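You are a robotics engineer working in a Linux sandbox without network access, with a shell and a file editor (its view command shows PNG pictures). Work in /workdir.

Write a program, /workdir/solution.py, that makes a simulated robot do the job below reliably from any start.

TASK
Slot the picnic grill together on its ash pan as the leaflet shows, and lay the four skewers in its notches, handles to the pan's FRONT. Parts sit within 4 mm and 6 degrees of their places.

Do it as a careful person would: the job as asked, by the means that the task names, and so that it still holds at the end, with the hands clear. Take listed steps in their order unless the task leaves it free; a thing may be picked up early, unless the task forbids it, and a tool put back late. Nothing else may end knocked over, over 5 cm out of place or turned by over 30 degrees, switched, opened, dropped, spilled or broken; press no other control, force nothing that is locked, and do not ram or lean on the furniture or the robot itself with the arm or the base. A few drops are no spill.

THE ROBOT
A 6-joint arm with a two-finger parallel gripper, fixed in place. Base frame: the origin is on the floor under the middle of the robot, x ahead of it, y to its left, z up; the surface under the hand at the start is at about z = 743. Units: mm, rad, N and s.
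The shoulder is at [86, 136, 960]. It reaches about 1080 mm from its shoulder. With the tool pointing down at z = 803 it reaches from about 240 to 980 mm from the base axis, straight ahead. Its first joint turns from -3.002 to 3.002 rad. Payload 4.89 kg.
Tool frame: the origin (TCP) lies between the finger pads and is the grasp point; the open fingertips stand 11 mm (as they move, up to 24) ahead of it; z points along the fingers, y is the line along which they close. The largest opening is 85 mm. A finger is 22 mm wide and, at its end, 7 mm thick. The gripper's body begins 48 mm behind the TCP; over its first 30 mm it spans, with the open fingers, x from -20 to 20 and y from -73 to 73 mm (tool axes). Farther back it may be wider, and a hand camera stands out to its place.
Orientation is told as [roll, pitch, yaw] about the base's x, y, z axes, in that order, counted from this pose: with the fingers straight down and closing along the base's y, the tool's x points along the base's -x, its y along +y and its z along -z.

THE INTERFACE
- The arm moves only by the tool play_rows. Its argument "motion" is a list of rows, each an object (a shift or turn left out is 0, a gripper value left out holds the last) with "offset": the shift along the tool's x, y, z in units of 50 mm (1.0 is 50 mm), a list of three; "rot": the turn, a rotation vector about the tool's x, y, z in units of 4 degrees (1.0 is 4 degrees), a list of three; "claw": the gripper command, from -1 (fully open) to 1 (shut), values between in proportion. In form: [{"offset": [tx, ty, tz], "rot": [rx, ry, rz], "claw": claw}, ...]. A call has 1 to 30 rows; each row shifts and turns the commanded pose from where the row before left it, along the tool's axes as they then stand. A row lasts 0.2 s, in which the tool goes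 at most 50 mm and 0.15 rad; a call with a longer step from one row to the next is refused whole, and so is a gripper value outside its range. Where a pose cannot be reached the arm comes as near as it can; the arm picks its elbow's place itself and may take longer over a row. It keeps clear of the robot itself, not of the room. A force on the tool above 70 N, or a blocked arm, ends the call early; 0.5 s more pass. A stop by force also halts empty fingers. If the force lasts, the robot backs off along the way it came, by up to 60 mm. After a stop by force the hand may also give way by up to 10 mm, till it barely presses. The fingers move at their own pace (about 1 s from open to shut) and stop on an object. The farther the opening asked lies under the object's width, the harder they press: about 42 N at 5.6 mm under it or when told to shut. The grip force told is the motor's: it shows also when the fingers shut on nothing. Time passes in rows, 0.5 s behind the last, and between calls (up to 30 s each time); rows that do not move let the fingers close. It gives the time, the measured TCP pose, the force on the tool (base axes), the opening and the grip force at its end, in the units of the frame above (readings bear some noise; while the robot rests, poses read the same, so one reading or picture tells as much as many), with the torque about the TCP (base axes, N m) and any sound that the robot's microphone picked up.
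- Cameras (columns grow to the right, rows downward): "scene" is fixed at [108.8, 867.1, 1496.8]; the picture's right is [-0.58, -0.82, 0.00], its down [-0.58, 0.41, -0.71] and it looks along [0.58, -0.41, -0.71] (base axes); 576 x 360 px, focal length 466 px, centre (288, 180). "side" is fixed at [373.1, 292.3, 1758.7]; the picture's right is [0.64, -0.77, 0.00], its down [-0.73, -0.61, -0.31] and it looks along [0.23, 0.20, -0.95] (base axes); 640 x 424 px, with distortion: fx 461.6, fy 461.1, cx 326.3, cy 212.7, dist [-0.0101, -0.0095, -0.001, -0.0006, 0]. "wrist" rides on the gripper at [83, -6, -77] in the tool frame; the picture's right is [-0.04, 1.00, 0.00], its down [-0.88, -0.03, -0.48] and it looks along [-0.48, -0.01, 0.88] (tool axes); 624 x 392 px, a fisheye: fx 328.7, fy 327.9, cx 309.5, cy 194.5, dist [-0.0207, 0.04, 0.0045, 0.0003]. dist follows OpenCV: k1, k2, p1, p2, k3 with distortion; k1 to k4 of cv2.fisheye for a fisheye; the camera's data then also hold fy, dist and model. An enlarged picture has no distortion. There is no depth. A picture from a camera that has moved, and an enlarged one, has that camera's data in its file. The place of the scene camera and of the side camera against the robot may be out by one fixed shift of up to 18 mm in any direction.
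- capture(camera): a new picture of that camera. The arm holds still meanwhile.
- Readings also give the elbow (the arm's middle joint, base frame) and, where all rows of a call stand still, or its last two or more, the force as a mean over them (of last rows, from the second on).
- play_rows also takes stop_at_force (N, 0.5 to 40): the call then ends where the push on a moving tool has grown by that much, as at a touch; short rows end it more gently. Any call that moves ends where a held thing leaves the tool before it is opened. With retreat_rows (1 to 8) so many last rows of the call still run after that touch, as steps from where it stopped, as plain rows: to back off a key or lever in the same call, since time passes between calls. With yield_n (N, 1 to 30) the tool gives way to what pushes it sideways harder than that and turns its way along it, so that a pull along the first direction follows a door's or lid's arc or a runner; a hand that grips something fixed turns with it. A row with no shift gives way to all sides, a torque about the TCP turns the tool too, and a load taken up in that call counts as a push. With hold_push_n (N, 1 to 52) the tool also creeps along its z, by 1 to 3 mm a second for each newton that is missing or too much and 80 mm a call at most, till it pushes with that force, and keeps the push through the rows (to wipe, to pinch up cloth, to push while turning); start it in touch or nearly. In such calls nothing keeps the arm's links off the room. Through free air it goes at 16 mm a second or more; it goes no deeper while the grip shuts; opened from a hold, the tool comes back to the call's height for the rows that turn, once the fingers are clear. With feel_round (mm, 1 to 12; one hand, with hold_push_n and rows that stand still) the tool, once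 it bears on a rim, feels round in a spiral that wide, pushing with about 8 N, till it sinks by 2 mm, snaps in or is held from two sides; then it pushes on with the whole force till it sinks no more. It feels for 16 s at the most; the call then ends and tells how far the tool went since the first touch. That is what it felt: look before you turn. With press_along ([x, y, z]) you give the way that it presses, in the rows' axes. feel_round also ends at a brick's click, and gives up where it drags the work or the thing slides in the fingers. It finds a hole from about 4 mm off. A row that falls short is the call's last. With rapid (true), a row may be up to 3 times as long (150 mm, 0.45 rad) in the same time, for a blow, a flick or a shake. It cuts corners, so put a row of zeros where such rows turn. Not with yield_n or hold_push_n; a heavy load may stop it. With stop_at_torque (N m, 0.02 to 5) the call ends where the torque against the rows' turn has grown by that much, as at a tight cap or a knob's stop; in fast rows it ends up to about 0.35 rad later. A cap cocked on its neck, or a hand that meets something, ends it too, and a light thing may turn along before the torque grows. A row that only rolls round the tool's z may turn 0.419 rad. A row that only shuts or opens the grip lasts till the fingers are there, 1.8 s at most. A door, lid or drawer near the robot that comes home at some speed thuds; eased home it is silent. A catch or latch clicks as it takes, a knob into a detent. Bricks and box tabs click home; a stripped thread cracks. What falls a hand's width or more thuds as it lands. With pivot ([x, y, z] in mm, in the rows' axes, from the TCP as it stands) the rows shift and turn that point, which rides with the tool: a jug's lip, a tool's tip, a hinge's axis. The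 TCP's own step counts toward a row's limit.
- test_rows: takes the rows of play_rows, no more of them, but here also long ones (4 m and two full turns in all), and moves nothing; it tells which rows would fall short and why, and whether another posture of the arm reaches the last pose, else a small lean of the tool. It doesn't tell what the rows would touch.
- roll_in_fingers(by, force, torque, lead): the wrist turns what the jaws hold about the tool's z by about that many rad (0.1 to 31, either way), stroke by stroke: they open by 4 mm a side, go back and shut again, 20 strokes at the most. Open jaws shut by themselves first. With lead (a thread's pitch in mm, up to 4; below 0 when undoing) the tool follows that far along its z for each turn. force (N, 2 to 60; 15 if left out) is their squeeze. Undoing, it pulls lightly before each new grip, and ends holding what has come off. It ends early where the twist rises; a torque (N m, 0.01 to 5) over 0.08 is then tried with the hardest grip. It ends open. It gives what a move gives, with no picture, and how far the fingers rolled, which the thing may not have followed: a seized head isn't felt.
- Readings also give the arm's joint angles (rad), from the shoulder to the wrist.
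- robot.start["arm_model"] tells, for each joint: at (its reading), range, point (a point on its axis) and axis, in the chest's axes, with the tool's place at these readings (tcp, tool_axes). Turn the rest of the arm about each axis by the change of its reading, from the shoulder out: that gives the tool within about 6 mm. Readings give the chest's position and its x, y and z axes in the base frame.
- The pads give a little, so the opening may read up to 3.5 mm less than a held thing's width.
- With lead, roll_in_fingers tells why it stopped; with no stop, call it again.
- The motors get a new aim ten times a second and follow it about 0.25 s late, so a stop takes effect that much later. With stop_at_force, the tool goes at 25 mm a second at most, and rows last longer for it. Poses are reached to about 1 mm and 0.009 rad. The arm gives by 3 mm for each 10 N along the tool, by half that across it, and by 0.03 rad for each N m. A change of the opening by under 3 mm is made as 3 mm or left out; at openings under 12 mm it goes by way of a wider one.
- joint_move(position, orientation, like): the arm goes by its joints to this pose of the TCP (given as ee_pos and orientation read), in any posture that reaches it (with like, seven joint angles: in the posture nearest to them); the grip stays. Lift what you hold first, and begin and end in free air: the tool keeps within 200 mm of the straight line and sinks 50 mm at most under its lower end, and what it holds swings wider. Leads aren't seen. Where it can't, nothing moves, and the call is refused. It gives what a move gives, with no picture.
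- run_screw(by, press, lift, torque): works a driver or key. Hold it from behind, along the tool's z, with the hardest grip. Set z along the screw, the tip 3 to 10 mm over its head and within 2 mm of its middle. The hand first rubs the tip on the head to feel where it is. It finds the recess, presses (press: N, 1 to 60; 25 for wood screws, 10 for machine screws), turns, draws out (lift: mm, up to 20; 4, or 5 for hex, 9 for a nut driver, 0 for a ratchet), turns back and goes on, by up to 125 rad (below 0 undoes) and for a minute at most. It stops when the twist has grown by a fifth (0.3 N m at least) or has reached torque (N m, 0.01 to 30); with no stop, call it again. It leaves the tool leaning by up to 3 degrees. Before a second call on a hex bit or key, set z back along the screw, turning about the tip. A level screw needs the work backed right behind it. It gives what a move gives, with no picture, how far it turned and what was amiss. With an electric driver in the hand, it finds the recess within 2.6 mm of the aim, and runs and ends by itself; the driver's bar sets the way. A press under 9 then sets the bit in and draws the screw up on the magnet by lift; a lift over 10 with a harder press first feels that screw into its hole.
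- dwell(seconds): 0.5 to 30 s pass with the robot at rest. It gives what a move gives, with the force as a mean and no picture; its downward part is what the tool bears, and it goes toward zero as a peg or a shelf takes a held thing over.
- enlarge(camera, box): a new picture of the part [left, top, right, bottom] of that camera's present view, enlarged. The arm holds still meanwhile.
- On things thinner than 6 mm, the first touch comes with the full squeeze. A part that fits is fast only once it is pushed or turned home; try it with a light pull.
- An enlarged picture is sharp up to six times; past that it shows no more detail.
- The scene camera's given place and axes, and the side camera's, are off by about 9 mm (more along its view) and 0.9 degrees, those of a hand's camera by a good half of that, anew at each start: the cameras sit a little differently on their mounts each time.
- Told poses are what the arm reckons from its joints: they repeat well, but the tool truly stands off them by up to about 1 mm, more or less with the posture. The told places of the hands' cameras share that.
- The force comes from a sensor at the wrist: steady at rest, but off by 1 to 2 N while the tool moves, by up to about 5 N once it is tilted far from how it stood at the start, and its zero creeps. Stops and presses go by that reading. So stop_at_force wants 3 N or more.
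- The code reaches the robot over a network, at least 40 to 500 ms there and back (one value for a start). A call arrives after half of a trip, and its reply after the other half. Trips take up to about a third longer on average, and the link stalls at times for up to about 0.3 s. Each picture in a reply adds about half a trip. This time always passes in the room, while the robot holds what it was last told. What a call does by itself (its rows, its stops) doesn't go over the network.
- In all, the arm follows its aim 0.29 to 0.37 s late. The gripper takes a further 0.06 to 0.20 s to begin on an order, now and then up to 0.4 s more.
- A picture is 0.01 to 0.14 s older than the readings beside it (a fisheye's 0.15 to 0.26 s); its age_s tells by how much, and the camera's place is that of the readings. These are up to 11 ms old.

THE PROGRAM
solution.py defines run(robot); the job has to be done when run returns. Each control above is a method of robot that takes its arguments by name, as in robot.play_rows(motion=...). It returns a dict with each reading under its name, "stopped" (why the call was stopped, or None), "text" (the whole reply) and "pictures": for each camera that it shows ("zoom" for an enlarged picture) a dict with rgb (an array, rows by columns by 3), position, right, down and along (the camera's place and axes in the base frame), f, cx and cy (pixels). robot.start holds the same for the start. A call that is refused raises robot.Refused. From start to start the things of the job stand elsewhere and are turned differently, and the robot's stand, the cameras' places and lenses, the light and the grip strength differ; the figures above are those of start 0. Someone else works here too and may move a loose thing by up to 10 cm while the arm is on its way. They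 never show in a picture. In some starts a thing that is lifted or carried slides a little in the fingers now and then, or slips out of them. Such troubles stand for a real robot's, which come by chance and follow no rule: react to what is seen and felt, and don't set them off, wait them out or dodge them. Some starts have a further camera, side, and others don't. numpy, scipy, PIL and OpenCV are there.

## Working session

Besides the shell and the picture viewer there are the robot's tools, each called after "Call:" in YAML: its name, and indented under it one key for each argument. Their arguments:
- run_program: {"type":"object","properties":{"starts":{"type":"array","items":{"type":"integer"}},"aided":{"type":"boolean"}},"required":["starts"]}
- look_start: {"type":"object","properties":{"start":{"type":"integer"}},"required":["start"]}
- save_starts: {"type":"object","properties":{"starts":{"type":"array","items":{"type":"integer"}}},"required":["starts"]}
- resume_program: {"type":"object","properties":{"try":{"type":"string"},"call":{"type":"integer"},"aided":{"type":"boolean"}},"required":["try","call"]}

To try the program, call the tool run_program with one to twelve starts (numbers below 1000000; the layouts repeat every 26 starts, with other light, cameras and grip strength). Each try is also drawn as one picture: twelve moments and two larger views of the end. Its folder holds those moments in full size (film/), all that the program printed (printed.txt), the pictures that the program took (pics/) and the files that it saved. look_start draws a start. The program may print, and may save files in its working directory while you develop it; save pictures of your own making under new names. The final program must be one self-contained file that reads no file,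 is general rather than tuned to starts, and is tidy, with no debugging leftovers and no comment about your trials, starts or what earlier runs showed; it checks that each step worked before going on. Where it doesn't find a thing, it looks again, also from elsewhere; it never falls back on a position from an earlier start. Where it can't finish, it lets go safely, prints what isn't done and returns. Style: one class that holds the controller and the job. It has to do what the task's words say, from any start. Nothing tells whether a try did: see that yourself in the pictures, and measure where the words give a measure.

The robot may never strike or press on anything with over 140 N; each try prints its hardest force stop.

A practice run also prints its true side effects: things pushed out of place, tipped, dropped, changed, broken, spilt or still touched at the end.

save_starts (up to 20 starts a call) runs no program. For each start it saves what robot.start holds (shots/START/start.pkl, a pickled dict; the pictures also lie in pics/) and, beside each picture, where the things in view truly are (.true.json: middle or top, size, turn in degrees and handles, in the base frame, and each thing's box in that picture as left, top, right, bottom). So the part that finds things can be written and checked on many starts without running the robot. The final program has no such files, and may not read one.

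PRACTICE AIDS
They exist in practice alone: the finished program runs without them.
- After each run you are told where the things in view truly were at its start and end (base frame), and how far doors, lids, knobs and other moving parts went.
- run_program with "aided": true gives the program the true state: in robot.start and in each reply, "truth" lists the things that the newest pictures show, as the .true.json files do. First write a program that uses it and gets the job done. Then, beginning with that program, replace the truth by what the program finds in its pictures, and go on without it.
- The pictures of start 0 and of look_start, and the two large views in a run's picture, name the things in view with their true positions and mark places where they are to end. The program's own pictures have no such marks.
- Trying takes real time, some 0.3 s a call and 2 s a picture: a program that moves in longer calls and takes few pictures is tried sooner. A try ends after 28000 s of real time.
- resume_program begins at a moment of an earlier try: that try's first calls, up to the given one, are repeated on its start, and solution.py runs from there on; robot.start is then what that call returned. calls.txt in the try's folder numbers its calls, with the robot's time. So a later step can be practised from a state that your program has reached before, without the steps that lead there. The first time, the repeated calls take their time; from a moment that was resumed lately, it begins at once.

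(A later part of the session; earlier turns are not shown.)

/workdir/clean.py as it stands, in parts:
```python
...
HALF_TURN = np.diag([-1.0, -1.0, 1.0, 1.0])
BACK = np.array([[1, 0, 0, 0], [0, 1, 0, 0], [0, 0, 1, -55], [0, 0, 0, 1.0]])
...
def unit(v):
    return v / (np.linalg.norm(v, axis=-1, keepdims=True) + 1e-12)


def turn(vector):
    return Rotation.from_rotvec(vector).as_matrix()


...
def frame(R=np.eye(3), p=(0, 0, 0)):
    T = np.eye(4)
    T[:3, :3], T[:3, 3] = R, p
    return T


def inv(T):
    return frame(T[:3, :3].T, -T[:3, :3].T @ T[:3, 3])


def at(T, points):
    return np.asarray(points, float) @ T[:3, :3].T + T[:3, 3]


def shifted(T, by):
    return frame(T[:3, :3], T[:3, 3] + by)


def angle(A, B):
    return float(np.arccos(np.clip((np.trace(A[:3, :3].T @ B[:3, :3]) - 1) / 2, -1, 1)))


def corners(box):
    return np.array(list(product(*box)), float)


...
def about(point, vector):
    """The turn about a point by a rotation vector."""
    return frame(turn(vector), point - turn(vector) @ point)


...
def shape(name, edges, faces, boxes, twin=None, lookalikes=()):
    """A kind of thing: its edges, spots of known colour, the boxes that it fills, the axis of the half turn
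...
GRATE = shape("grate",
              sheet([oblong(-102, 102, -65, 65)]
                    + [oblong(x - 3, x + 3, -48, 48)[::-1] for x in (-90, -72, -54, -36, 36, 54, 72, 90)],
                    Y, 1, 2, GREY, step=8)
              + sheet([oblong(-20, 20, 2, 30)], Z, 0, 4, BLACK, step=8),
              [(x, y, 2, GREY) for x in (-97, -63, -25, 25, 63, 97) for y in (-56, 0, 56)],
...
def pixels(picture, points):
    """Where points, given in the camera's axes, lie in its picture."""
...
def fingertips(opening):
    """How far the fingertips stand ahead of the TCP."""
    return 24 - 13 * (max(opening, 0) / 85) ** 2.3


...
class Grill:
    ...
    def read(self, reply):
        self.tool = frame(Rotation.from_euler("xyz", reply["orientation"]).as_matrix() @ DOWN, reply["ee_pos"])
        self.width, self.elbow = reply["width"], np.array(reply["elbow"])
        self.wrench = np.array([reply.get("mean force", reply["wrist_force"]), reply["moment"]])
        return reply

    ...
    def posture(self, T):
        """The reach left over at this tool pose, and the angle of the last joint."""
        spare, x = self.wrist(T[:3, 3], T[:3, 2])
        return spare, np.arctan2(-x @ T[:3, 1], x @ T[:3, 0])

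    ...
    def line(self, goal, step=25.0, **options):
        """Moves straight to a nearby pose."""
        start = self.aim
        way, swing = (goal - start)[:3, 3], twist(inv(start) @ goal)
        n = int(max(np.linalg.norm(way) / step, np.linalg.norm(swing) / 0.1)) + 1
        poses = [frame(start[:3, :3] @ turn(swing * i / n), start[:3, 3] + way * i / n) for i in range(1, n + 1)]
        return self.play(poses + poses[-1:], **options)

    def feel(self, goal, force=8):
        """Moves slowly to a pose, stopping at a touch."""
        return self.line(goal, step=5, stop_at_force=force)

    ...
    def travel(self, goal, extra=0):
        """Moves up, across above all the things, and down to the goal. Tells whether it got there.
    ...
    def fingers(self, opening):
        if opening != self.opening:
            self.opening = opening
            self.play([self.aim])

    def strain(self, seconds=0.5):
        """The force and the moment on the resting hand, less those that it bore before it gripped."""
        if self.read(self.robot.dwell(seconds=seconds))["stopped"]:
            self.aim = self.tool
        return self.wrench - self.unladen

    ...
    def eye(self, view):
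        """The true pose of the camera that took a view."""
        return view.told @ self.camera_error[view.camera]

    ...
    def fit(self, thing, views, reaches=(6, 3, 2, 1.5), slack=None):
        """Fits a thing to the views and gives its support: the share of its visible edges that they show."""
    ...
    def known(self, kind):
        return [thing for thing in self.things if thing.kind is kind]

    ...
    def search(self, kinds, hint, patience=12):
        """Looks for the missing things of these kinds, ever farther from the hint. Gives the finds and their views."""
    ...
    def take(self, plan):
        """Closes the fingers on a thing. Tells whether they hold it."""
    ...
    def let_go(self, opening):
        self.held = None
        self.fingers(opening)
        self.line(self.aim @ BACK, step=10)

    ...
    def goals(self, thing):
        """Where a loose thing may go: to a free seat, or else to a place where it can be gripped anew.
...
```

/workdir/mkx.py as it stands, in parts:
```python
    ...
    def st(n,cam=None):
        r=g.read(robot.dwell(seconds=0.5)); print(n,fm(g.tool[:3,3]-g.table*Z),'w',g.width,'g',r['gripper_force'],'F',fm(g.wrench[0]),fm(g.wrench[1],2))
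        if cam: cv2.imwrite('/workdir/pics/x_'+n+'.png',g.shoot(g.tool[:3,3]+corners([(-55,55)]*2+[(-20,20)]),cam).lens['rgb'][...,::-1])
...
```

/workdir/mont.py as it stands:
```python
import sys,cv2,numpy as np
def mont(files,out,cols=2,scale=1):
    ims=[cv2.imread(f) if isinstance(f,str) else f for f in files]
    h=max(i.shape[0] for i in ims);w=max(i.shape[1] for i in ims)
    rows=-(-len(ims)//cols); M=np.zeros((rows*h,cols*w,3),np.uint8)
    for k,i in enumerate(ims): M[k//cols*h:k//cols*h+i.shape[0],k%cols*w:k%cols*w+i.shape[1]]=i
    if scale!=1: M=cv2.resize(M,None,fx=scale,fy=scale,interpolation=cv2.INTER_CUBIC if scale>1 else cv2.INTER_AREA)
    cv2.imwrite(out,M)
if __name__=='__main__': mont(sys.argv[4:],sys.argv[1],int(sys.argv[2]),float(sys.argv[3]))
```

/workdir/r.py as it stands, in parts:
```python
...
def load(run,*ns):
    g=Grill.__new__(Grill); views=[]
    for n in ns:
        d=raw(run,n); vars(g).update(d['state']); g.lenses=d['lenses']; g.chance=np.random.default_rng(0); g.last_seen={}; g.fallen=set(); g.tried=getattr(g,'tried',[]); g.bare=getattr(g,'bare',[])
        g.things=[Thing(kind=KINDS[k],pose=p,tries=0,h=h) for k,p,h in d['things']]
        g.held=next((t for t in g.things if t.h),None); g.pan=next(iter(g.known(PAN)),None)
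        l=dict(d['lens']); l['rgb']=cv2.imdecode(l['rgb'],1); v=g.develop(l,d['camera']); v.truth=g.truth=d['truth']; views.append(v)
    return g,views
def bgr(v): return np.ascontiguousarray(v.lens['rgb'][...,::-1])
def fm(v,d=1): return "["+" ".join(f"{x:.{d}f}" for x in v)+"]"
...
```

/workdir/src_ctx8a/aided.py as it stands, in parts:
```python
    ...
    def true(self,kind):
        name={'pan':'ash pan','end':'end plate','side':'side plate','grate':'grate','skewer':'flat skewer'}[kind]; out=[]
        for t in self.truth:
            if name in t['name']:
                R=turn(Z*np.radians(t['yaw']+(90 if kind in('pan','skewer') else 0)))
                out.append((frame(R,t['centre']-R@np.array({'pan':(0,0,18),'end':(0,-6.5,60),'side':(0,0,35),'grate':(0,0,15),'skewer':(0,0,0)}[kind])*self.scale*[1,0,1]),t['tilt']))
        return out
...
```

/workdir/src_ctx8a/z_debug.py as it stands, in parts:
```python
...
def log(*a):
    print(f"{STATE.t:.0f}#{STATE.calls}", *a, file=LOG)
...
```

View /workdir/pics/a.png

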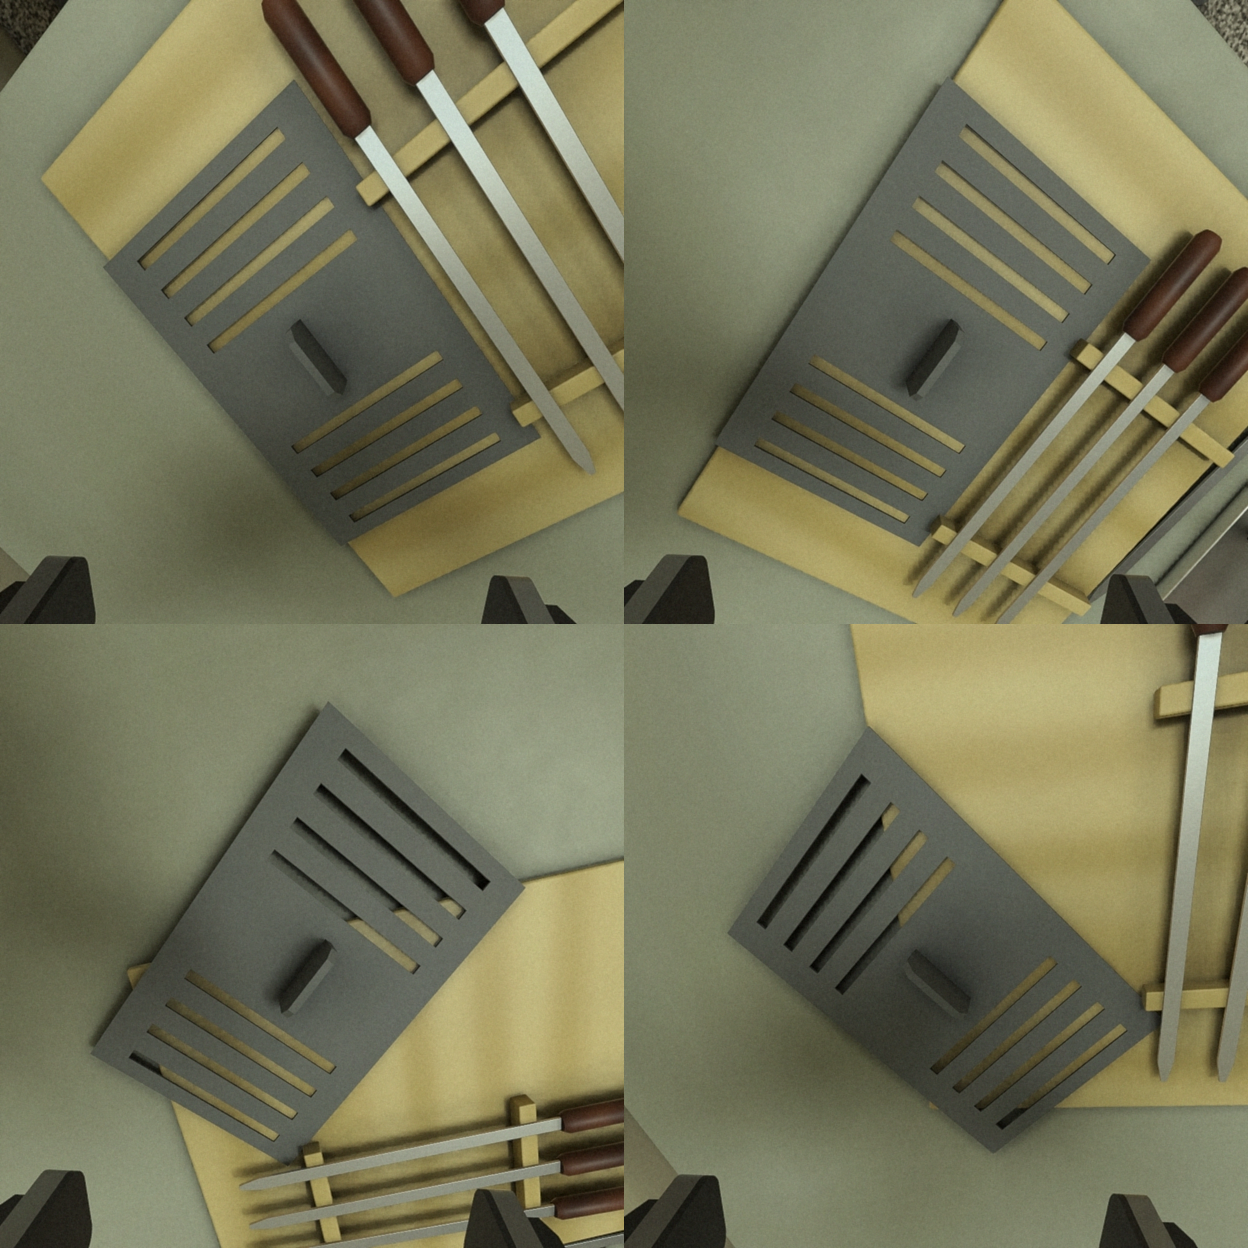

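```bash
cd /workdir && python3 - <<'E'
import json,glob,numpy as np
rows=[]
for s in sorted(map(int,[p.split('/')[-1] for p in glob.glob('shots/*')]),key=lambda s:(s%26,s)):
    T={}
    for f in glob.glob(f'shots/{s}/pics/*.true.json'):
        d=json.load(open(f))
        for t in (d if isinstance(d,list) else d.get('things',d)): T[t['name']]=t
    b=[t for n,t in T.items() if 'board' in n]; g=T.get('fire grate')
    if not b or not g: print(s,'?',list(T)[:0]); continue
    b=b[0]; a=np.radians(g['yaw']); d=np.array(g['centre'][:2])-b['centre'][:2]; sc=g['size'][0]/204
    u=np.array([np.cos(a),np.sin(a)]); u*=np.sign(u[0]); v=np.array([-u[1],u[0]])
    print(s%26,s,f"sc{sc:.2f} along {d@u/sc:.0f} across {d@v/sc:.0f} dyaw {(g['yaw']-b['yaw']+45)%90-45:.0f} tilt {g['tilt']}", np.round(np.array(b['size'])/sc), b['foot_top_z'], g['foot_top_z'])
E
cat mkx.py mkexp.py mk.py
```

```text
0 0 sc1.05 along 0 across -61 dyaw 0 tilt 1 [249. 307.  21.] [743.0, 764.0] [750.0, 784.0]
0 26 sc1.05 along 0 across -61 dyaw 0 tilt 1 [249. 307.  21.] [743.0, 764.0] [750.0, 784.0]
0 52 sc1.05 along 0 across -61 dyaw 0 tilt 1 [249. 307.  21.] [743.0, 764.0] [750.0, 784.0]
0 78 sc1.05 along 0 across -61 dyaw 0 tilt 1 [249. 307.  21.] [743.0, 764.0] [750.0, 784.0]
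104 ? []
260 ? []
1 ? []
27 ? []
1 53 sc0.99 along -0 across -68 dyaw 0 tilt 0 [272. 284.  24.] [737.0, 761.0] [746.0, 776.0]
79 ? []
1 105 sc0.99 along -0 across -68 dyaw 0 tilt 0 [272. 284.  24.] [737.0, 761.0] [746.0, 776.0]
2 ? []
3 3 sc0.95 along -12 across -76 dyaw 0 tilt 0 [291. 291.  25.] [737.0, 761.0] [747.0, 775.0]
4 4 sc1.07 along -1 across -62 dyaw 0 tilt 1 [252. 270.  21.] [731.0, 754.0] [739.0, 774.0]
4 264 sc1.07 along -1 across -62 dyaw 0 tilt 1 [252. 270.  21.] [731.0, 754.0] [739.0, 774.0]
5 5 sc1.01 along -16 across -82 dyaw 10 tilt 0 [257. 290.  23.] [731.0, 754.0] [740.0, 771.0]
6 6 sc0.97 along -1 across -67 dyaw 0 tilt 0 [267. 325.  23.] [747.0, 769.0] [755.0, 785.0]
7 7 sc1.03 along -18 across -74 dyaw -3 tilt 0 [290. 286.  22.] [737.0, 760.0] [746.0, 777.0]
8 8 sc1.00 along 11 across -69 dyaw -2 tilt 0 [280. 319.  25.] [732.0, 757.0] [742.0, 772.0]
9 9 sc0.97 along -4 across -73 dyaw 0 tilt 0 [304. 309.  24.] [746.0, 769.0] [755.0, 784.0]
10 ? []
11 ? []
12 12 sc1.04 along -0 across -71 dyaw 0 tilt 0 [287. 269.  23.] [745.0, 769.0] [755.0, 786.0]
12 1000 sc1.04 along -0 across -71 dyaw 0 tilt 0 [287. 269.  23.] [745.0, 769.0] [755.0, 786.0]
13 13 sc1.01 along 1 across -66 dyaw 0 tilt 0 [264. 283.  22.] [730.0, 752.0] [739.0, 769.0]
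1001 ? []
14 14 sc1.03 along -0 across -66 dyaw 0 tilt 0 [262. 293.  21.] [741.0, 763.0] [750.0, 780.0]
1002 ? []
15 ? []
15 1003 sc1.05 along -0 across -69 dyaw 0 tilt 0 [275. 306.  24.] [745.0, 769.0] [754.0, 786.0]
16 16 sc1.03 along -0 across -71 dyaw 0 tilt 0 [287. 305.  21.] [740.0, 763.0] [749.0, 780.0]
16 1004 sc1.03 along -0 across -71 dyaw 0 tilt 0 [287. 305.  21.] [740.0, 763.0] [749.0, 780.0]
17 17 sc1.08 along -1 across -66 dyaw 0 tilt 0 [260. 275.  22.] [736.0, 760.0] [746.0, 778.0]
1005 ? []
18 ? []
252 ? []
18 1006 sc1.03 along -1 across -69 dyaw 0 tilt 0 [273. 277.  21.] [741.0, 762.0] [749.0, 780.0]
19 19 sc1.00 along 0 across -73 dyaw 0 tilt 0 [297. 326.  24.] [749.0, 773.0] [758.0, 788.0]
1007 ? []
20 20 sc1.01 along 1 across -73 dyaw 0 tilt 0 [294. 304.  21.] [731.0, 753.0] [740.0, 770.0]
20 1008 sc1.01 along 1 across -73 dyaw 0 tilt 0 [294. 304.  21.] [731.0, 753.0] [740.0, 770.0]
21 ? []
21 1009 sc1.01 along -7 across -83 dyaw -1 tilt 0 [298. 315.  21.] [734.0, 756.0] [743.0, 773.0]
22 22 sc1.03 along -0 across -63 dyaw 0 tilt 1 [255. 298.  23.] [746.0, 769.0] [754.0, 789.0]
22 1010 sc1.03 along -0 across -63 dyaw 0 tilt 1 [255. 298.  23.] [746.0, 769.0] [754.0, 789.0]
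23 23 sc0.97 along -0 across -71 dyaw 0 tilt 0 [282. 310.  23.] [740.0, 762.0] [749.0, 778.0]
23 1011 sc0.97 along -0 across -71 dyaw 0 tilt 0 [282. 310.  23.] [740.0, 762.0] [749.0, 778.0]
24 ? []
25 25 sc1.04 along 1 across -63 dyaw 0 tilt 1 [254. 279.  22.] [732.0, 755.0] [740.0, 775.0]
25 259 sc1.04 along 1 across -63 dyaw 0 tilt 1 [254. 279.  22.] [732.0, 755.0] [740.0, 775.0]
# experiment: python3 mkx.py run view < body
import sys
pre=f'''
import pickle
def fm(v,d=1): return "["+" ".join(f"{{x:.{{d}}f}}" for x in v)+"]"
def run(robot):
    KINDS={{k.name:k for k in (PAN,END,SIDE,GRATE,SKEWER,RACK)}}
    d=pickle.load(open('/workdir/runs/{sys.argv[1]}/v{int(sys.argv[2]):03d}.pkl','rb'))
    g=Grill.__new__(Grill); vars(g).update(d['state']); g.robot=robot; g.lenses=d['lenses']; g.chance=np.random.default_rng(0); g.last_seen={{}}; g.fallen={{END}}
    for c,l in g.lenses.items(): l['rgb']=robot.capture(camera=c)['pictures'][c]['rgb'] if c=='wrist' else np.zeros((int(2*l['cy']),int(2*l['cx']),3))
    g.things=[Thing(kind=KINDS[k],pose=p,tries=0) for k,p,h in d['things']]; g.held=None; g.pan=g.known(PAN)[0]; g.rack=(g.known(RACK)+[None])[0]
    def st(n,cam=None):
        r=g.read(robot.dwell(seconds=0.5)); print(n,fm(g.tool[:3,3]-g.table*Z),'w',g.width,'g',r['gripper_force'],'F',fm(g.wrench[0]),fm(g.wrench[1],2))
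        if cam: cv2.imwrite('/workdir/pics/x_'+n+'.png',g.shoot(g.tool[:3,3]+corners([(-55,55)]*2+[(-20,20)]),cam).lens['rgb'][...,::-1])
'''
open('solution.py','w').write(open('clean.py').read()+pre+sys.stdin.read())
import sys
a=open('src/aided.py').read()
i=a.index('    def job(self):'); j=a.index('HAND=np')
pre='''    def st(self,n,names=('grate','board')):
        f=self.force; m=self.reply['moment']; self.tag=n; self.shoot(); print(n,f,m,self.width,[(t['centre'],t['yaw'],t['tilt']) for t in self.truth if any(k in t['name'] for k in names)])
    def job(self):
        self.note(self.robot.start)
        p=[t for t in self.truth if 'ash pan' in t['name']][0]; s=self.scale=p['size'][0]/270; self.table=p['foot_top_z'][0]
'''
open('solution.py','w').write(open('src/a_head.py').read()+open('src/c_arm0.py').read()+a[:i]+pre+sys.stdin.read()+a[j:].replace('if ex: print',"if ex and 0: print"))
import sys
s=''.join(open(f'src/{n}.py').read() for n in ('a_head','b_shapes','c_arm','d_see','e_look','f_job'))
import re
s=re.sub(r'\n{4,}','\n\n\n',s); s=re.sub(r'\n\n\n(    (def|#))',r'\n\n\1',s)
open('clean.py','w').write(s)
if 'clean' not in sys.argv: s+=open('src/z_debug.py').read()
for a in sys.argv[1:]:
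    if a.endswith('.py'): s+=open(a).read()
open('solution.py','w').write(s); compile(s,'solution.py','exec')
```

```bash
cd /workdir && cat > t28.py <<'E'
from r import *
import re
rows=[]
for run in ('041_start286','041_start290','041_start282','041_start285'):
    L=open(f'runs/{run}/log.txt').read()
    n=int(re.search(r'confirm v(\d+) True gra',L).group(1))
    g,vs=load(run,n-1,n); gr=g.known(GRATE)[0]; g.fit(gr,vs)
    away=g.away(gr); along=np.cross(Z,away); P=frame(np.stack([along,-away,Z],1),gr.pose[:3,3])
    row=[]
    for v in vs:
        pts=corners([np.arange(-110,110,0.33),np.arange(40,100,0.33),[14]]); nx=len(np.arange(-110,110,0.33))
        uv=pixels(v.lens,at(inv(g.eye(v)),at(P,pts))).astype(np.float32).reshape(nx,-1,2)
        im=cv2.remap(bgr(v),uv,None,cv2.INTER_LINEAR).transpose(1,0,2)[::-1].copy()
        for x in range(-100,101,20): cv2.line(im,(int((x+110)/.33),170),(int((x+110)/.33),182),(0,0,255) if x==0 else (255,255,255))
        for y in range(50,100,10): cv2.line(im,(320,int((100-y)/.33)),(345,int((100-y)/.33)),(0,0,255) if y==60 else (255,255,255))
        row.append(im); print(run,g.scale,fm(at(inv(P),g.eye(v)[:3,3])))
    rows.append(np.hstack(row))
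cv2.imwrite('pics/a.png',np.vstack(rows))
E
python3 t28.py
```

```text
041_start286 1.043245795405126 [-36.5 88.3 269.7]
041_start286 1.043245795405126 [-44.6 -71.3 270.9]
041_start290 1.0617786566061866 [-40.3 -76.8 266.6]
041_start290 1.0617786566061866 [-34.4 76.6 267.1]
041_start282 1.020553906908637 [-36.9 76.6 275.2]
041_start282 1.020553906908637 [-39.6 -80.4 275.8]
041_start285 1.0342149262697689 [-48.1 -76.7 264.4]
041_start285 1.0342149262697689 [-37.8 86.5 263.5]
```

View /workdir/pics/a.png

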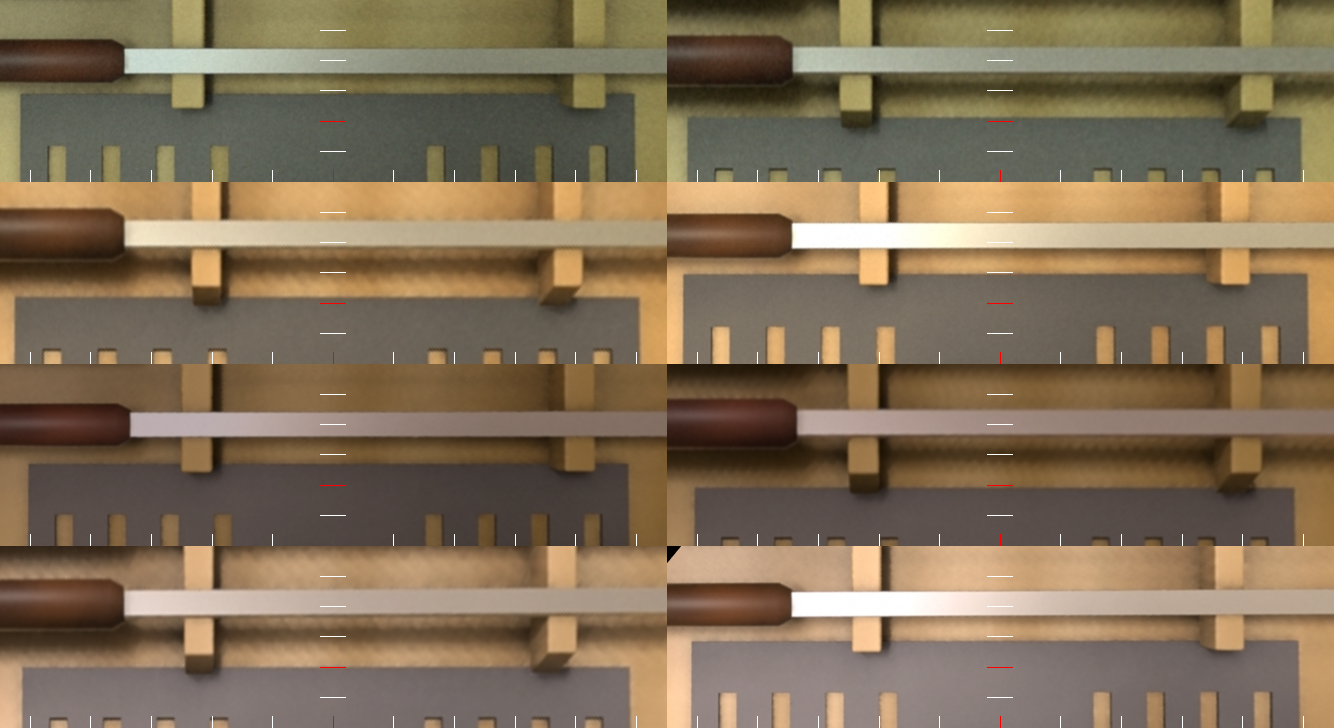

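```bash
cd /workdir && python3 mk.py && python3 mkx.py 041_start286 50 <<'E'
    gr=g.known(GRATE)[0]; away=g.away(gr); along=np.cross(Z,away); P=frame(np.stack([along,-away,Z],1),gr.pose[:3,3]); s=g.scale
    def tr(n):
        T=[t for c in g.lenses for t in robot.enlarge(camera=c,box=[0,0,*g.lenses[c]['rgb'].shape[1::-1]])['truth']]
        print(n,{t['name']:(t['centre'],t['yaw'],t['tilt']) for t in T if 'board' in t['name'] or 'grate' in t['name']})
    tr('0')
    for name,rail in (('far',np.array([80,65,0.])),('near',np.array([-44,65,0.]))):
        tab=np.array([np.sign(rail[0])*20*s,2,0]); gap=np.linalg.norm(rail-tab); y=unit(rail-tab)
        opts=[P@frame(np.stack([np.cross(y,-Z),y,-Z],1),(rail+tab)/2)@sp for sp in (frame(),HALF_TURN)]
        T=min(opts,key=lambda T:abs(g.posture(T)[1]))
        hand=lambda o:shifted(T,(fingertips(o)+4)*Z)
        o=gap-36
        g.fingers(o); g.travel(hand(o)@BACK); g.aim=g.tool; g.feel(hand(o)); st(name+'0','wrist')
        for o in gap+np.array([-30,-26,-22,-18,-14,-10,-6]):
            g.opening=o; g.line(hand(min(o,g.width+4))); st(f'{o:.0f}')
        st(name+'1','wrist')
        for i in range(12):
            robot.dwell(seconds=10); st(f'd{i}')
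            if g.width>o-1.5: break
        st(name+'2','wrist'); tr(name)
        g.line(shifted(g.aim,5*Z)); g.let_go(gap-32)
E
```

```text
(no output)
```

Call:
resume_program:
  try: "041_start286"
  call: 210
  aided: true

```text
start 286: the program ran to its end; ended at 679 s after 69 calls; force stops 0; side effects: none; picture: runs/042_start286/film.png
truly, at the start (base frame, mm): steel ash pan middle [692.0, 452.0, 762.0], turned -81.0 degrees; black end plate middle [623.0, 859.0, 814.0], turned -173.0 degrees; red side plate middle [612.0, 725.0, 789.0], turned 162.0 degrees; black end plate middle [632.0, 791.0, 814.0], turned -173.0 degrees; red side plate middle [650.0, 654.0, 789.0], turned -173.0 degrees; fire grate middle [700.0, 70.0, 767.0], turned 5.0 degrees; flat skewer middle [637.0, 273.0, 748.0], turned -85.0 degrees; flat skewer middle [687.0, 212.0, 765.0], turned -85.0 degrees; flat skewer middle [690.0, 181.0, 765.0], turned -85.0 degrees; flat skewer middle [693.0, 149.0, 765.0], turned -85.0 degrees
truly, at the end (base frame, mm): steel ash pan middle [692.0, 452.0, 762.0], turned -81.0 degrees; black end plate middle [707.0, 348.0, 810.0], turned -171.0 degrees; red side plate middle [763.0, 461.0, 836.0], turned -82.0 degrees; black end plate middle [677.0, 553.0, 810.0], turned 9.0 degrees; red side plate middle [622.0, 440.0, 836.0], turned -82.0 degrees; fire grate middle [700.0, 61.0, 767.0], turned 5.0 degrees; flat skewer middle [637.0, 273.0, 748.0], turned -85.0 degrees; flat skewer middle [686.0, 205.0, 765.0], turned -85.0 degrees; flat skewer middle [689.0, 173.0, 765.0], turned -85.0 degrees; flat skewer middle [692.0, 141.0, 765.0], turned -85.0 degrees; skewer board middle [694.0, 126.0, 754.0],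 turned -85.0 degrees
0 {'fire grate': ([700.0, 70.0, 767.0], 5.0, 1), 'skewer board': ([694.0, 134.0, 754.0], -85.0, 0)}
far0 [747.0 107.6 32.5] w 50.0 g 0.1 F [0.1 0.3 0.8] [-0.03 0.05 -0.02]
56 [747.0 107.5 31.6] w 55.9 g 0.0 F [0.2 0.4 1.0] [-0.07 0.07 -0.02]
60 [747.5 108.2 31.1] w 59.6 g 0.0 F [1.9 2.4 1.9] [-0.07 0.14 -0.04]
64 [747.3 107.9 30.7] w 64.0 g 0.0 F [1.7 3.2 1.2] [-0.11 0.11 -0.04]
68 [747.6 108.4 29.2] w 69.6 g 0.0 F [1.6 3.2 1.3] [-0.02 0.05 -0.03]
72 [747.5 108.2 28.0] w 73.6 g 0.1 F [3.9 2.2 0.9] [0.00 0.04 -0.03]
76 [747.7 108.4 26.5] w 78.4 g 0.1 F [4.0 2.4 1.3] [0.00 0.04 -0.04]
80 [747.8 108.1 25.7] w 82.9 g 0.1 F [3.8 2.6 1.5] [-0.06 0.03 -0.02]
far1 [747.8 108.1 25.7] w 82.9 g 0.1 F [3.7 2.6 1.5] [-0.07 0.07 -0.04]
d0 [747.5 108.0 25.7] w 83.2 g 0.0 F [3.0 2.4 1.7] [-0.11 0.06 -0.04]
far2 [747.5 107.9 25.7] w 83.2 g 0.1 F [3.0 2.3 1.7] [-0.12 0.08 -0.01]
far {'fire grate': ([698.0, 67.0, 767.0], 5.0, 1), 'skewer board': ([692.0, 132.0, 754.0], -85.0, 0)}
near0 [664.2 99.6 35.1] w 30.7 g 0.0 F [0.5 0.4 0.7] [-0.06 0.10 -0.02]
37 [664.2 99.6 35.1] w 37.4 g 0.0 F [0.5 0.4 0.7] [-0.07 0.11 -0.02]
41 [664.3 99.4 34.4] w 40.3 g 0.1 F [1.1 -0.3 1.9] [-0.11 0.06 -0.01]
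45 [664.0 100.4 34.1] w 44.8 g 0.0 F [-0.7 2.9 2.5] [-0.18 0.03 -0.04]
49 [664.0 100.3 33.7] w 49.6 g 0.1 F [-0.9 3.2 3.2] [-0.09 0.06 -0.03]
53 [663.5 100.6 32.8] w 55.1 g 0.0 F [-2.0 4.1 3.8] [0.01 0.10 -0.03]
57 [663.5 100.5 32.2] w 59.6 g 0.0 F [-0.4 5.7 3.4] [-0.06 0.12 -0.02]
61 [663.4 100.6 32.0] w 64.8 g 0.1 F [-2.7 4.2 5.2] [-0.05 0.13 -0.04]
near1 [663.4 100.6 32.0] w 64.8 g 0.1 F [-2.8 4.2 5.2] [-0.04 0.10 -0.05]
d0 [663.4 100.6 32.0] w 64.8 g 0.1 F [-2.7 4.2 5.2] [-0.07 0.11 -0.03]
near2 [663.4 100.6 32.0] w 64.8 g 0.1 F [-2.7 4.1 5.2] [-0.04 0.09 -0.02]
near {'fire grate': ([699.0, 62.0, 767.0], 5.0, 0), 'skewer board': ([693.0, 127.0, 753.0], -85.0, 0)}
```

```bash
cd /workdir && python3 -c "
import cv2
from mont import mont
mont([cv2.imread(f'pics/x_{n}.png') for n in ('far0','far1','near0','near1')],'pics/a.png',2,1)"
```

```text
(no output)
```

View /workdir/pics/a.png

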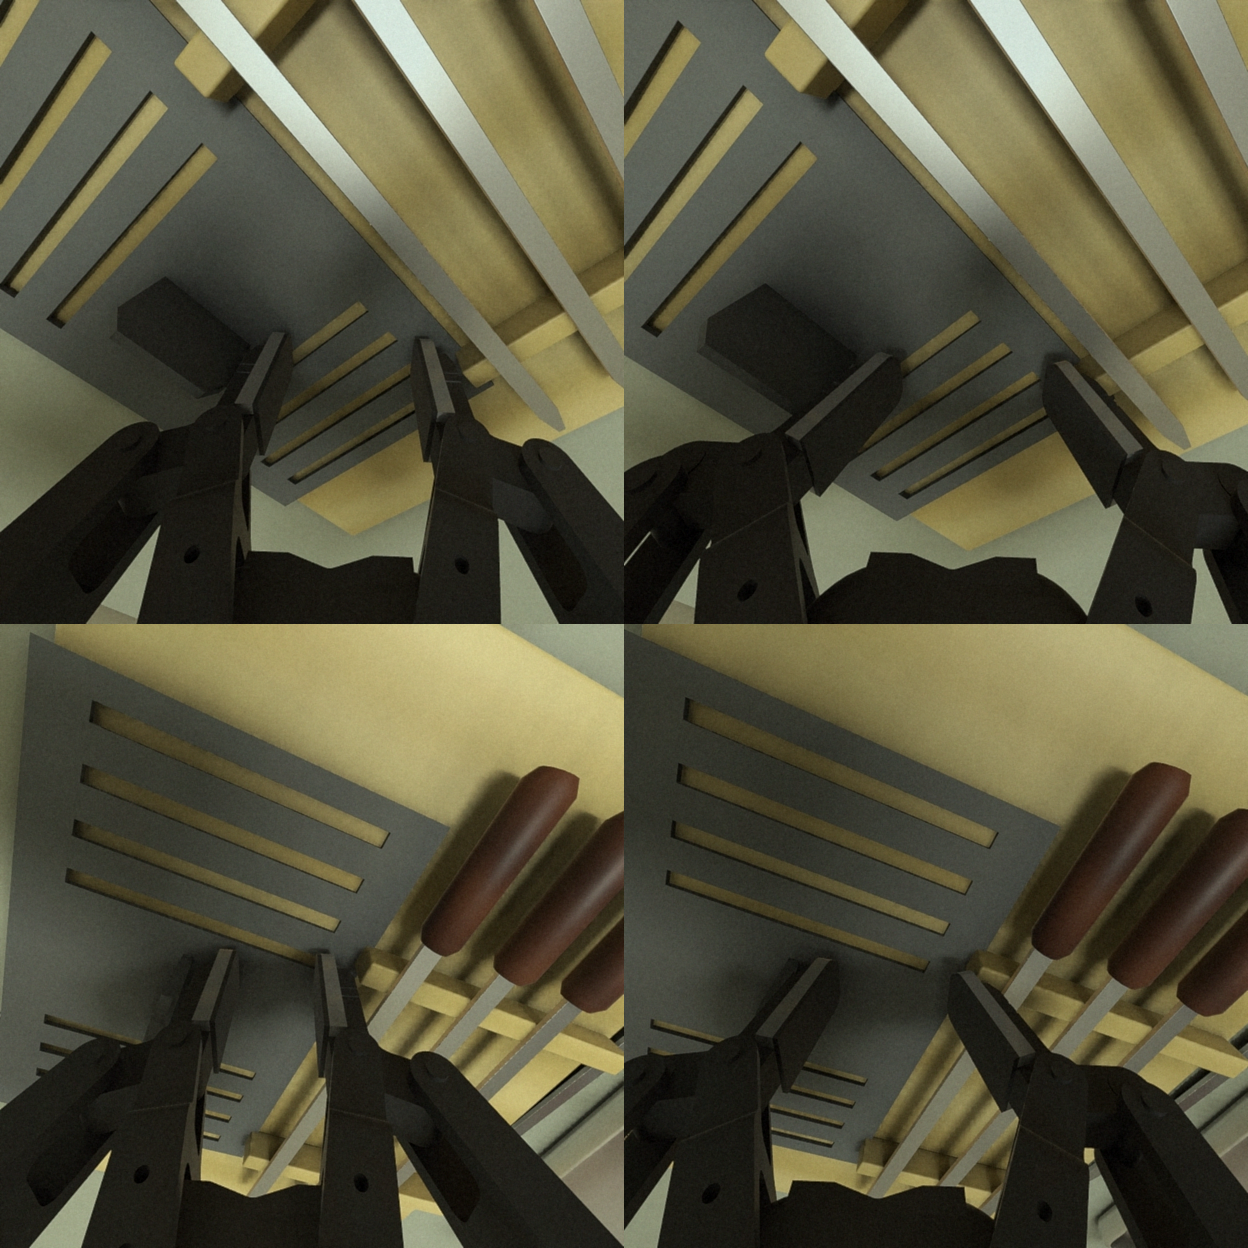

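```bash
cd /workdir && python3 mkx.py 041_start286 50 <<'E'
    gr=g.known(GRATE)[0]; away=g.away(gr); along=np.cross(Z,away); P=frame(np.stack([along,-away,Z],1),gr.pose[:3,3]); s=g.scale
    def tr(n):
        T=[t for c in g.lenses for t in robot.enlarge(camera=c,box=[0,0,*g.lenses[c]['rgb'].shape[1::-1]])['truth']]
        print(n,{t['name']:(t['centre'],t['yaw'],t['tilt']) for t in T if 'board' in t['name'] or 'grate' in t['name']})
    for name,k in (('far',1),('near',-1)):
        y=unit(np.array([k*0.55,-0.83,0]))
        opts=[P@frame(turn(np.cross(Z,y)*0.027)@np.stack([np.cross(y,-Z),y,-Z],1),(k*(102*s+2),-15,0))@sp for sp in (frame(),HALF_TURN)]
        T=min(opts,key=lambda T:abs(g.posture(T)[1]))
        hand=lambda o,h:shifted(T,(fingertips(o)+h)*Z)
        o=72
        g.fingers(o); g.travel(hand(o,0)@BACK); g.aim=g.tool; g.unladen=0; g.unladen=g.strain(); g.feel(hand(o,-5)); st(name+'0','wrist')
        for o in (72,72,72,68,64,60,56,52,48):
            g.opening=o; g.line(shifted(g.aim,Z*np.clip(0.28*(g.strain()[0,2]-45),-5,5)),step=1); st(f'{o:.0f}')
            if o<72:
                for i in range(2): robot.dwell(seconds=8); st(f' d{i}')
        st(name+'1','wrist'); g.line(shifted(g.tool,20*Z),step=3); tr(name)
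E
```

```text
(no output)
```

Call:
resume_program:
  try: "041_start286"
  call: 210
  aided: true

```text
start 286: the program ran to its end; ended at 984 s after 130 calls; force stops 1, the hardest at 70 N; side effects: the hand isn't clear of mg grate; picture: runs/043_start286/film.png
truly, at the start (base frame, mm): steel ash pan middle [692.0, 452.0, 762.0], turned -81.0 degrees; black end plate middle [623.0, 859.0, 814.0], turned -173.0 degrees; red side plate middle [612.0, 725.0, 789.0], turned 162.0 degrees; black end plate middle [632.0, 791.0, 814.0], turned -173.0 degrees; red side plate middle [650.0, 654.0, 789.0], turned -173.0 degrees; fire grate middle [700.0, 70.0, 767.0], turned 5.0 degrees; flat skewer middle [637.0, 273.0, 748.0], turned -85.0 degrees; flat skewer middle [687.0, 212.0, 765.0], turned -85.0 degrees; flat skewer middle [690.0, 181.0, 765.0], turned -85.0 degrees; flat skewer middle [693.0, 149.0, 765.0], turned -85.0 degrees
truly, at the end (base frame, mm): steel ash pan middle [692.0, 452.0, 762.0], turned -81.0 degrees; black end plate middle [707.0, 348.0, 810.0], turned -171.0 degrees; red side plate middle [763.0, 461.0, 836.0], turned -82.0 degrees; black end plate middle [677.0, 553.0, 810.0], turned 9.0 degrees; red side plate middle [622.0, 440.0, 836.0], turned -82.0 degrees; fire grate middle [703.0, 67.0, 767.0], turned 5.0 degrees; flat skewer middle [637.0, 273.0, 748.0], turned -85.0 degrees; flat skewer middle [690.0, 210.0, 765.0], turned -85.0 degrees; flat skewer middle [693.0, 178.0, 765.0], turned -85.0 degrees; flat skewer middle [696.0, 146.0, 765.0], turned -85.0 degrees; skewer board middle [697.0, 131.0, 754.0], turned -85.0 degrees
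-2.4 4.1 21.3] [0.10 0.21 -0.02]
 d1 [809.1 67.1 3.6] w 88.1 g 1.3 F [-2.0 3.2 21.1] [0.10 0.21 -0.02]
52 [808.1 69.0 0.5] w 88.1 g 0.1 F [-8.9 6.6 25.6] [0.15 0.25 -0.01]
 d0 [808.5 68.5 0.4] w 88.1 g 0.0 F [-7.2 6.0 24.7] [0.10 0.28 -0.02]
 d1 [808.9 68.1 -0.5] w 88.1 g 0.0 F [-4.8 5.0 23.2] [0.02 0.25 -0.03]
48 [808.5 69.2 -5.5] w 88.1 g 0.0 F [-5.6 6.5 23.1] [-0.09 0.20 -0.06]
 d0 [808.7 68.7 -5.8] w 88.1 g 0.1 F [-4.2 5.4 22.8] [-0.11 0.16 -0.07]
 d1 [809.1 68.2 -5.8] w 88.1 g 0.0 F [-3.1 4.3 22.4] [-0.12 0.19 -0.05]
far1 [809.1 68.2 -5.8] w 88.1 g 0.1 F [-3.0 4.2 22.4] [-0.08 0.22 -0.06]
far {'fire grate': ([703.0, 66.0, 767.0], 5.0, 1), 'skewer board': ([697.0, 131.0, 754.0], -85.0, 0)}
near0 [592.8 44.2 24.1] w 72.9 g 0.5 F [-0.4 0.5 3.2] [-0.02 0.01 0.00]
72 [593.0 44.2 23.1] w 74.7 g 4.0 F [-2.0 1.9 11.4] [-0.13 0.11 -0.03]
72 [593.3 44.5 22.2] w 77.0 g 9.9 F [-4.2 2.6 21.9] [-0.18 0.21 -0.03]
72 [592.9 43.8 20.4] w 80.7 g 15.7 F [-6.8 1.8 29.8] [-0.26 0.29 -0.02]
68 [593.0 43.9 16.8] w 88.1 g 17.5 F [-8.4 -0.4 33.1] [-0.27 0.32 -0.06]
 d0 [593.0 43.8 16.8] w 88.1 g 17.8 F [-8.3 -0.6 33.1] [-0.26 0.33 -0.08]
 d1 [593.0 43.8 16.7] w 88.1 g 17.7 F [-8.2 -0.6 33.1] [-0.28 0.36 -0.09]
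64 [593.1 43.7 16.7] w 88.1 g 17.1 F [-10.2 0.5 40.5] [-0.27 0.39 -0.10]
 d0 [593.1 43.7 16.7] w 88.1 g 17.3 F [-10.0 0.3 40.4] [-0.26 0.40 -0.14]
 d1 [593.1 43.6 16.7] w 88.1 g 17.3 F [-9.9 0.2 40.3] [-0.31 0.41 -0.13]
60 [593.1 43.6 16.6] w 88.1 g 17.4 F [-11.2 0.7 45.5] [-0.30 0.46 -0.17]
 d0 [593.1 43.5 16.6] w 88.1 g 17.0 F [-11.2 0.6 45.5] [-0.24 0.44 -0.15]
 d1 [593.1 43.5 16.6] w 88.1 g 16.8 F [-11.1 0.4 45.5] [-0.27 0.45 -0.19]
56 [593.2 43.5 16.6] w 88.1 g 17.0 F [-11.1 0.3 45.5] [-0.27 0.44 -0.20]
 d0 [593.2 43.4 16.6] w 88.1 g 17.7 F [-11.1 0.2 45.3] [-0.28 0.43 -0.21]
 d1 [593.2 43.4 16.6] w 88.1 g 17.0 F [-11.0 0.0 45.3] [-0.25 0.42 -0.22]
52 [593.2 43.3 16.3] w 88.1 g 16.3 F [-10.9 -0.0 45.2] [-0.28 0.43 -0.20]
 d0 [593.2 43.3 16.3] w 88.1 g 17.3 F [-10.9 -0.2 45.2] [-0.24 0.44 -0.22]
 d1 [593.2 43.2 16.3] w 88.1 g 17.4 F [-10.8 -0.4 45.1] [-0.25 0.43 -0.24]
48 [593.3 43.2 16.3] w 88.1 g 17.0 F [-10.7 -0.4 45.1] [-0.26 0.45 -0.23]
 d0 [593.3 43.2 16.3] w 88.1 g 16.5 F [-10.6 -0.5 45.1] [-0.26 0.41 -0.23]
 d1 [593.3 43.1 16.3] w 88.1 g 16.5 F [-10.6 -0.6 45.1] [-0.25 0.47 -0.26]
near1 [593.3 43.1 16.3] w 88.1 g 16.9 F [-10.6 -0.6 45.1] [-0.28 0.44 -0.24]
near {'fire grate': ([703.0, 67.0, 767.0], 5.0, 1), 'skewer board': ([697.0, 131.0, 754.0], -85.0, 0)}
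```

```bash
cd /workdir && python3 mkx.py 041_start286 50 <<'E'
    gr=g.known(GRATE)[0]; away=g.away(gr); along=np.cross(Z,away); P=frame(np.stack([along,-away,Z],1),gr.pose[:3,3]); s=g.scale
    def tr(n):
        T=[t for c in g.lenses for t in robot.enlarge(camera=c,box=[0,0,*g.lenses[c]['rgb'].shape[1::-1]])['truth']]
        print(n,{t['name']:(t['centre'],t['yaw'],t['tilt']) for t in T if 'board' in t['name'] or 'grate' in t['name']})
    for name,x in (('far',84),('near',-47)):
        opts=[P@frame(np.stack([Y,X,-Z],1),(x,49,26))@sp for sp in (frame(),HALF_TURN)]
        T=min(opts,key=lambda T:abs(g.posture(T)[1]))
        g.fingers(0); g.travel(T@BACK); g.aim=g.tool; g.unladen=0; g.unladen=g.strain(); g.feel(shifted(T,-5*Z)); st(name+'0','wrist')
        for pull,sec in [(0,.5)]*5+[(8,.5),(12,5),(12,10),(12,10),(16,5),(16,10),(16,10),(20,5),(20,10),(20,10),(24,5),(24,10),(24,10)]:
            lack=np.clip(0.22*(g.strain()[0]-48*Z+pull*away),-4,4)
            g.line(shifted(g.aim,away*(away@lack)*.7+Z*lack),step=1); f=g.strain(sec)[0]
            print(pull,sec,fm(at(inv(P),g.tool[:3,3])),fm(f@P[:3,:3]),g.width)
        st(name+'1','wrist'); g.line(shifted(g.tool,50*Z),step=3); tr(name)
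E
```

```text
(no output)
```

Call:
resume_program:
  try: "041_start286"
  call: 210
  aided: true

```text
start 286: the program ran to its end; ended at 940 s after 135 calls; force stops 1, the hardest at 156 N; side effects: none; picture: runs/044_start286/film.png
truly, at the start (base frame, mm): steel ash pan middle [692.0, 452.0, 762.0], turned -81.0 degrees; black end plate middle [623.0, 859.0, 814.0], turned -173.0 degrees; red side plate middle [612.0, 725.0, 789.0], turned 162.0 degrees; black end plate middle [632.0, 791.0, 814.0], turned -173.0 degrees; red side plate middle [650.0, 654.0, 789.0], turned -173.0 degrees; fire grate middle [700.0, 70.0, 767.0], turned 5.0 degrees; flat skewer middle [637.0, 273.0, 748.0], turned -85.0 degrees; flat skewer middle [687.0, 212.0, 765.0], turned -85.0 degrees; flat skewer middle [690.0, 181.0, 765.0], turned -85.0 degrees; flat skewer middle [693.0, 149.0, 765.0], turned -85.0 degrees
truly, at the end (base frame, mm): steel ash pan middle [692.0, 452.0, 762.0], turned -81.0 degrees; black end plate middle [707.0, 348.0, 810.0], turned -171.0 degrees; red side plate middle [763.0, 461.0, 836.0], turned -82.0 degrees; black end plate middle [677.0, 553.0, 810.0], turned 9.0 degrees; red side plate middle [622.0, 440.0, 836.0], turned -82.0 degrees; fire grate middle [705.0, 59.0, 768.0], turned 4.0 degrees; flat skewer middle [637.0, 273.0, 748.0], turned -85.0 degrees; flat skewer middle [695.0, 202.0, 765.0], turned -86.0 degrees; flat skewer middle [697.0, 170.0, 765.0], turned -86.0 degrees; flat skewer middle [700.0, 139.0, 765.0], turned -86.0 degrees; skewer board middle [701.0, 124.0, 754.0], turned -86.0 degrees
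far0 [778.8 126.2 33.5] w 0.0 g 12.2 F [0.0 0.4 0.6] [-0.06 0.02 -0.03]
0 0.5 [84.3 49.2 24.4] [-2.5 0.3 8.0] 0.0
0 0.5 [84.4 49.3 24.3] [-4.8 0.7 16.3] 0.0
0 0.5 [84.6 49.3 24.2] [-7.3 0.9 24.6] 0.0
0 0.5 [84.8 49.3 24.2] [-9.6 1.1 32.9] 0.0
0 0.5 [85.0 49.1 24.2] [-11.3 1.2 39.2] 0.0
8 0.5 [85.3 49.0 24.1] [-11.2 3.6 43.1] 0.0
12 5 [85.9 48.4 24.1] [-8.9 7.6 44.5] 0.0
12 10 [86.5 47.7 24.1] [-8.9 7.4 46.6] 0.0
12 10 [87.0 47.4 24.1] [-6.7 6.7 46.0] 0.0
16 5 [87.2 46.5 24.1] [-5.7 9.0 45.9] 0.0
16 10 [87.7 45.4 24.1] [-5.1 10.5 47.6] 0.0
16 10 [87.8 44.5 23.9] [-3.1 10.2 47.0] 0.0
20 5 [87.8 43.2 24.0] [-4.1 12.7 47.5] 0.0
20 10 [88.2 42.2 24.1] [-2.1 11.2 46.8] 0.0
20 10 [88.3 41.0 24.1] [-3.4 12.1 49.1] 0.0
24 5 [88.4 40.0 24.2] [-3.1 14.3 47.2] 0.0
24 10 [88.6 38.2 24.2] [-2.7 15.6 49.0] 0.0
24 10 [88.8 36.3 24.1] [-2.0 15.6 47.0] 0.0
far1 [784.5 113.7 33.0] w 0.0 g 11.9 F [-3.0 14.2 47.7] [-0.16 0.07 -0.08]
far {'fire grate': ([705.0, 59.0, 768.0], 4.0, 1), 'skewer board': ([700.0, 124.0, 754.0], -86.0, 0)}
near0 [647.7 113.9 44.9] w 0.0 g 17.2 F [0.3 0.5 1.2] [-0.06 0.09 -0.02]
0 0.5 [-47.4 49.1 35.8] [-2.5 -0.4 9.3] 0.0
0 0.5 [-47.4 49.1 35.8] [-5.3 -0.2 18.8] 0.0
0 0.5 [-47.4 49.0 35.7] [-8.0 0.0 28.2] 0.0
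0 0.5 [-47.4 49.0 35.6] [-10.7 0.3 37.7] 0.0
0 0.5 [-47.3 48.9 35.6] [-12.0 0.4 42.4] 0.0
8 0.5 [-47.3 48.9 35.6] [-11.3 3.2 44.6] 0.0
12 5 [-47.2 48.7 35.5] [-13.0 6.8 47.2] 0.0
12 10 [-47.2 48.7 35.5] [-11.8 9.5 47.2] 0.0
12 10 [-46.9 48.5 35.2] [-11.1 11.7 49.3] 0.0
16 5 [-46.8 48.5 35.2] [-10.5 11.9 47.1] 0.0
16 10 [-46.8 48.3 35.2] [-9.8 13.9 49.1] 0.0
16 10 [-46.6 48.0 35.2] [-8.8 13.7 46.8] 0.0
20 5 [-46.3 46.9 35.5] [-9.2 12.9 48.6] 0.0
20 10 [-45.7 46.2 35.2] [-7.3 14.7 46.5] 0.0
20 10 [-45.6 45.5 35.2] [-7.3 14.8 46.6] 0.0
24 5 [-45.2 44.6 35.3] [-6.7 16.2 48.7] 0.0
24 10 [-45.1 43.7 35.3] [-4.5 16.5 48.0] 0.0
24 10 [-47.3 38.3 24.5] [-0.4 -0.2 3.9] 0.0
near1 [648.8 103.0 33.4] w 0.0 g 12.4 F [0.4 0.5 4.5] [-0.11 0.06 -0.04]
near {'fire grate': ([705.0, 59.0, 768.0], 4.0, 1), 'skewer board': ([701.0, 124.0, 754.0], -86.0, 0)}
```

```bash
cd /workdir && python3 mkx.py 041_start286 50 <<'E'
    gr=g.known(GRATE)[0]; away=g.away(gr); along=np.cross(Z,away); P=frame(np.stack([along,-away,Z],1),gr.pose[:3,3]); s=g.scale
    def tr(n):
        T=[t for c in g.lenses if c!='scene' for t in robot.enlarge(camera=c,box=[0,0,*g.lenses[c]['rgb'].shape[1::-1]])['truth']]
        print(n,{t['name'][-5:]:(t['centre'],t['yaw'],t['tilt']) for t in T if 'board' in t['name'] or 'grate' in t['name']})
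    plan=g.plan(gr,g.goals(gr)); print(g.take(plan)); first=g.aim; hinge=at(P,(0,67,0))
    for a in (3,6,9,12,15,18,21):
        ok=g.line(about(hinge,-along*np.radians(a))@first,step=1,stop_at_force=15)
        for sec in (.5,6):
            f=g.strain(sec); print(a,ok,fm(at(inv(P),g.tool[:3,3])),round(np.degrees(angle(g.tool,first))),fm(f[0]@P[:3,:3]),fm(f[1]@P[:3,:3],2),g.width)
        if a%6==3: tr(a)
    st('pry','wrist')
E
```

```text
(no output)
```

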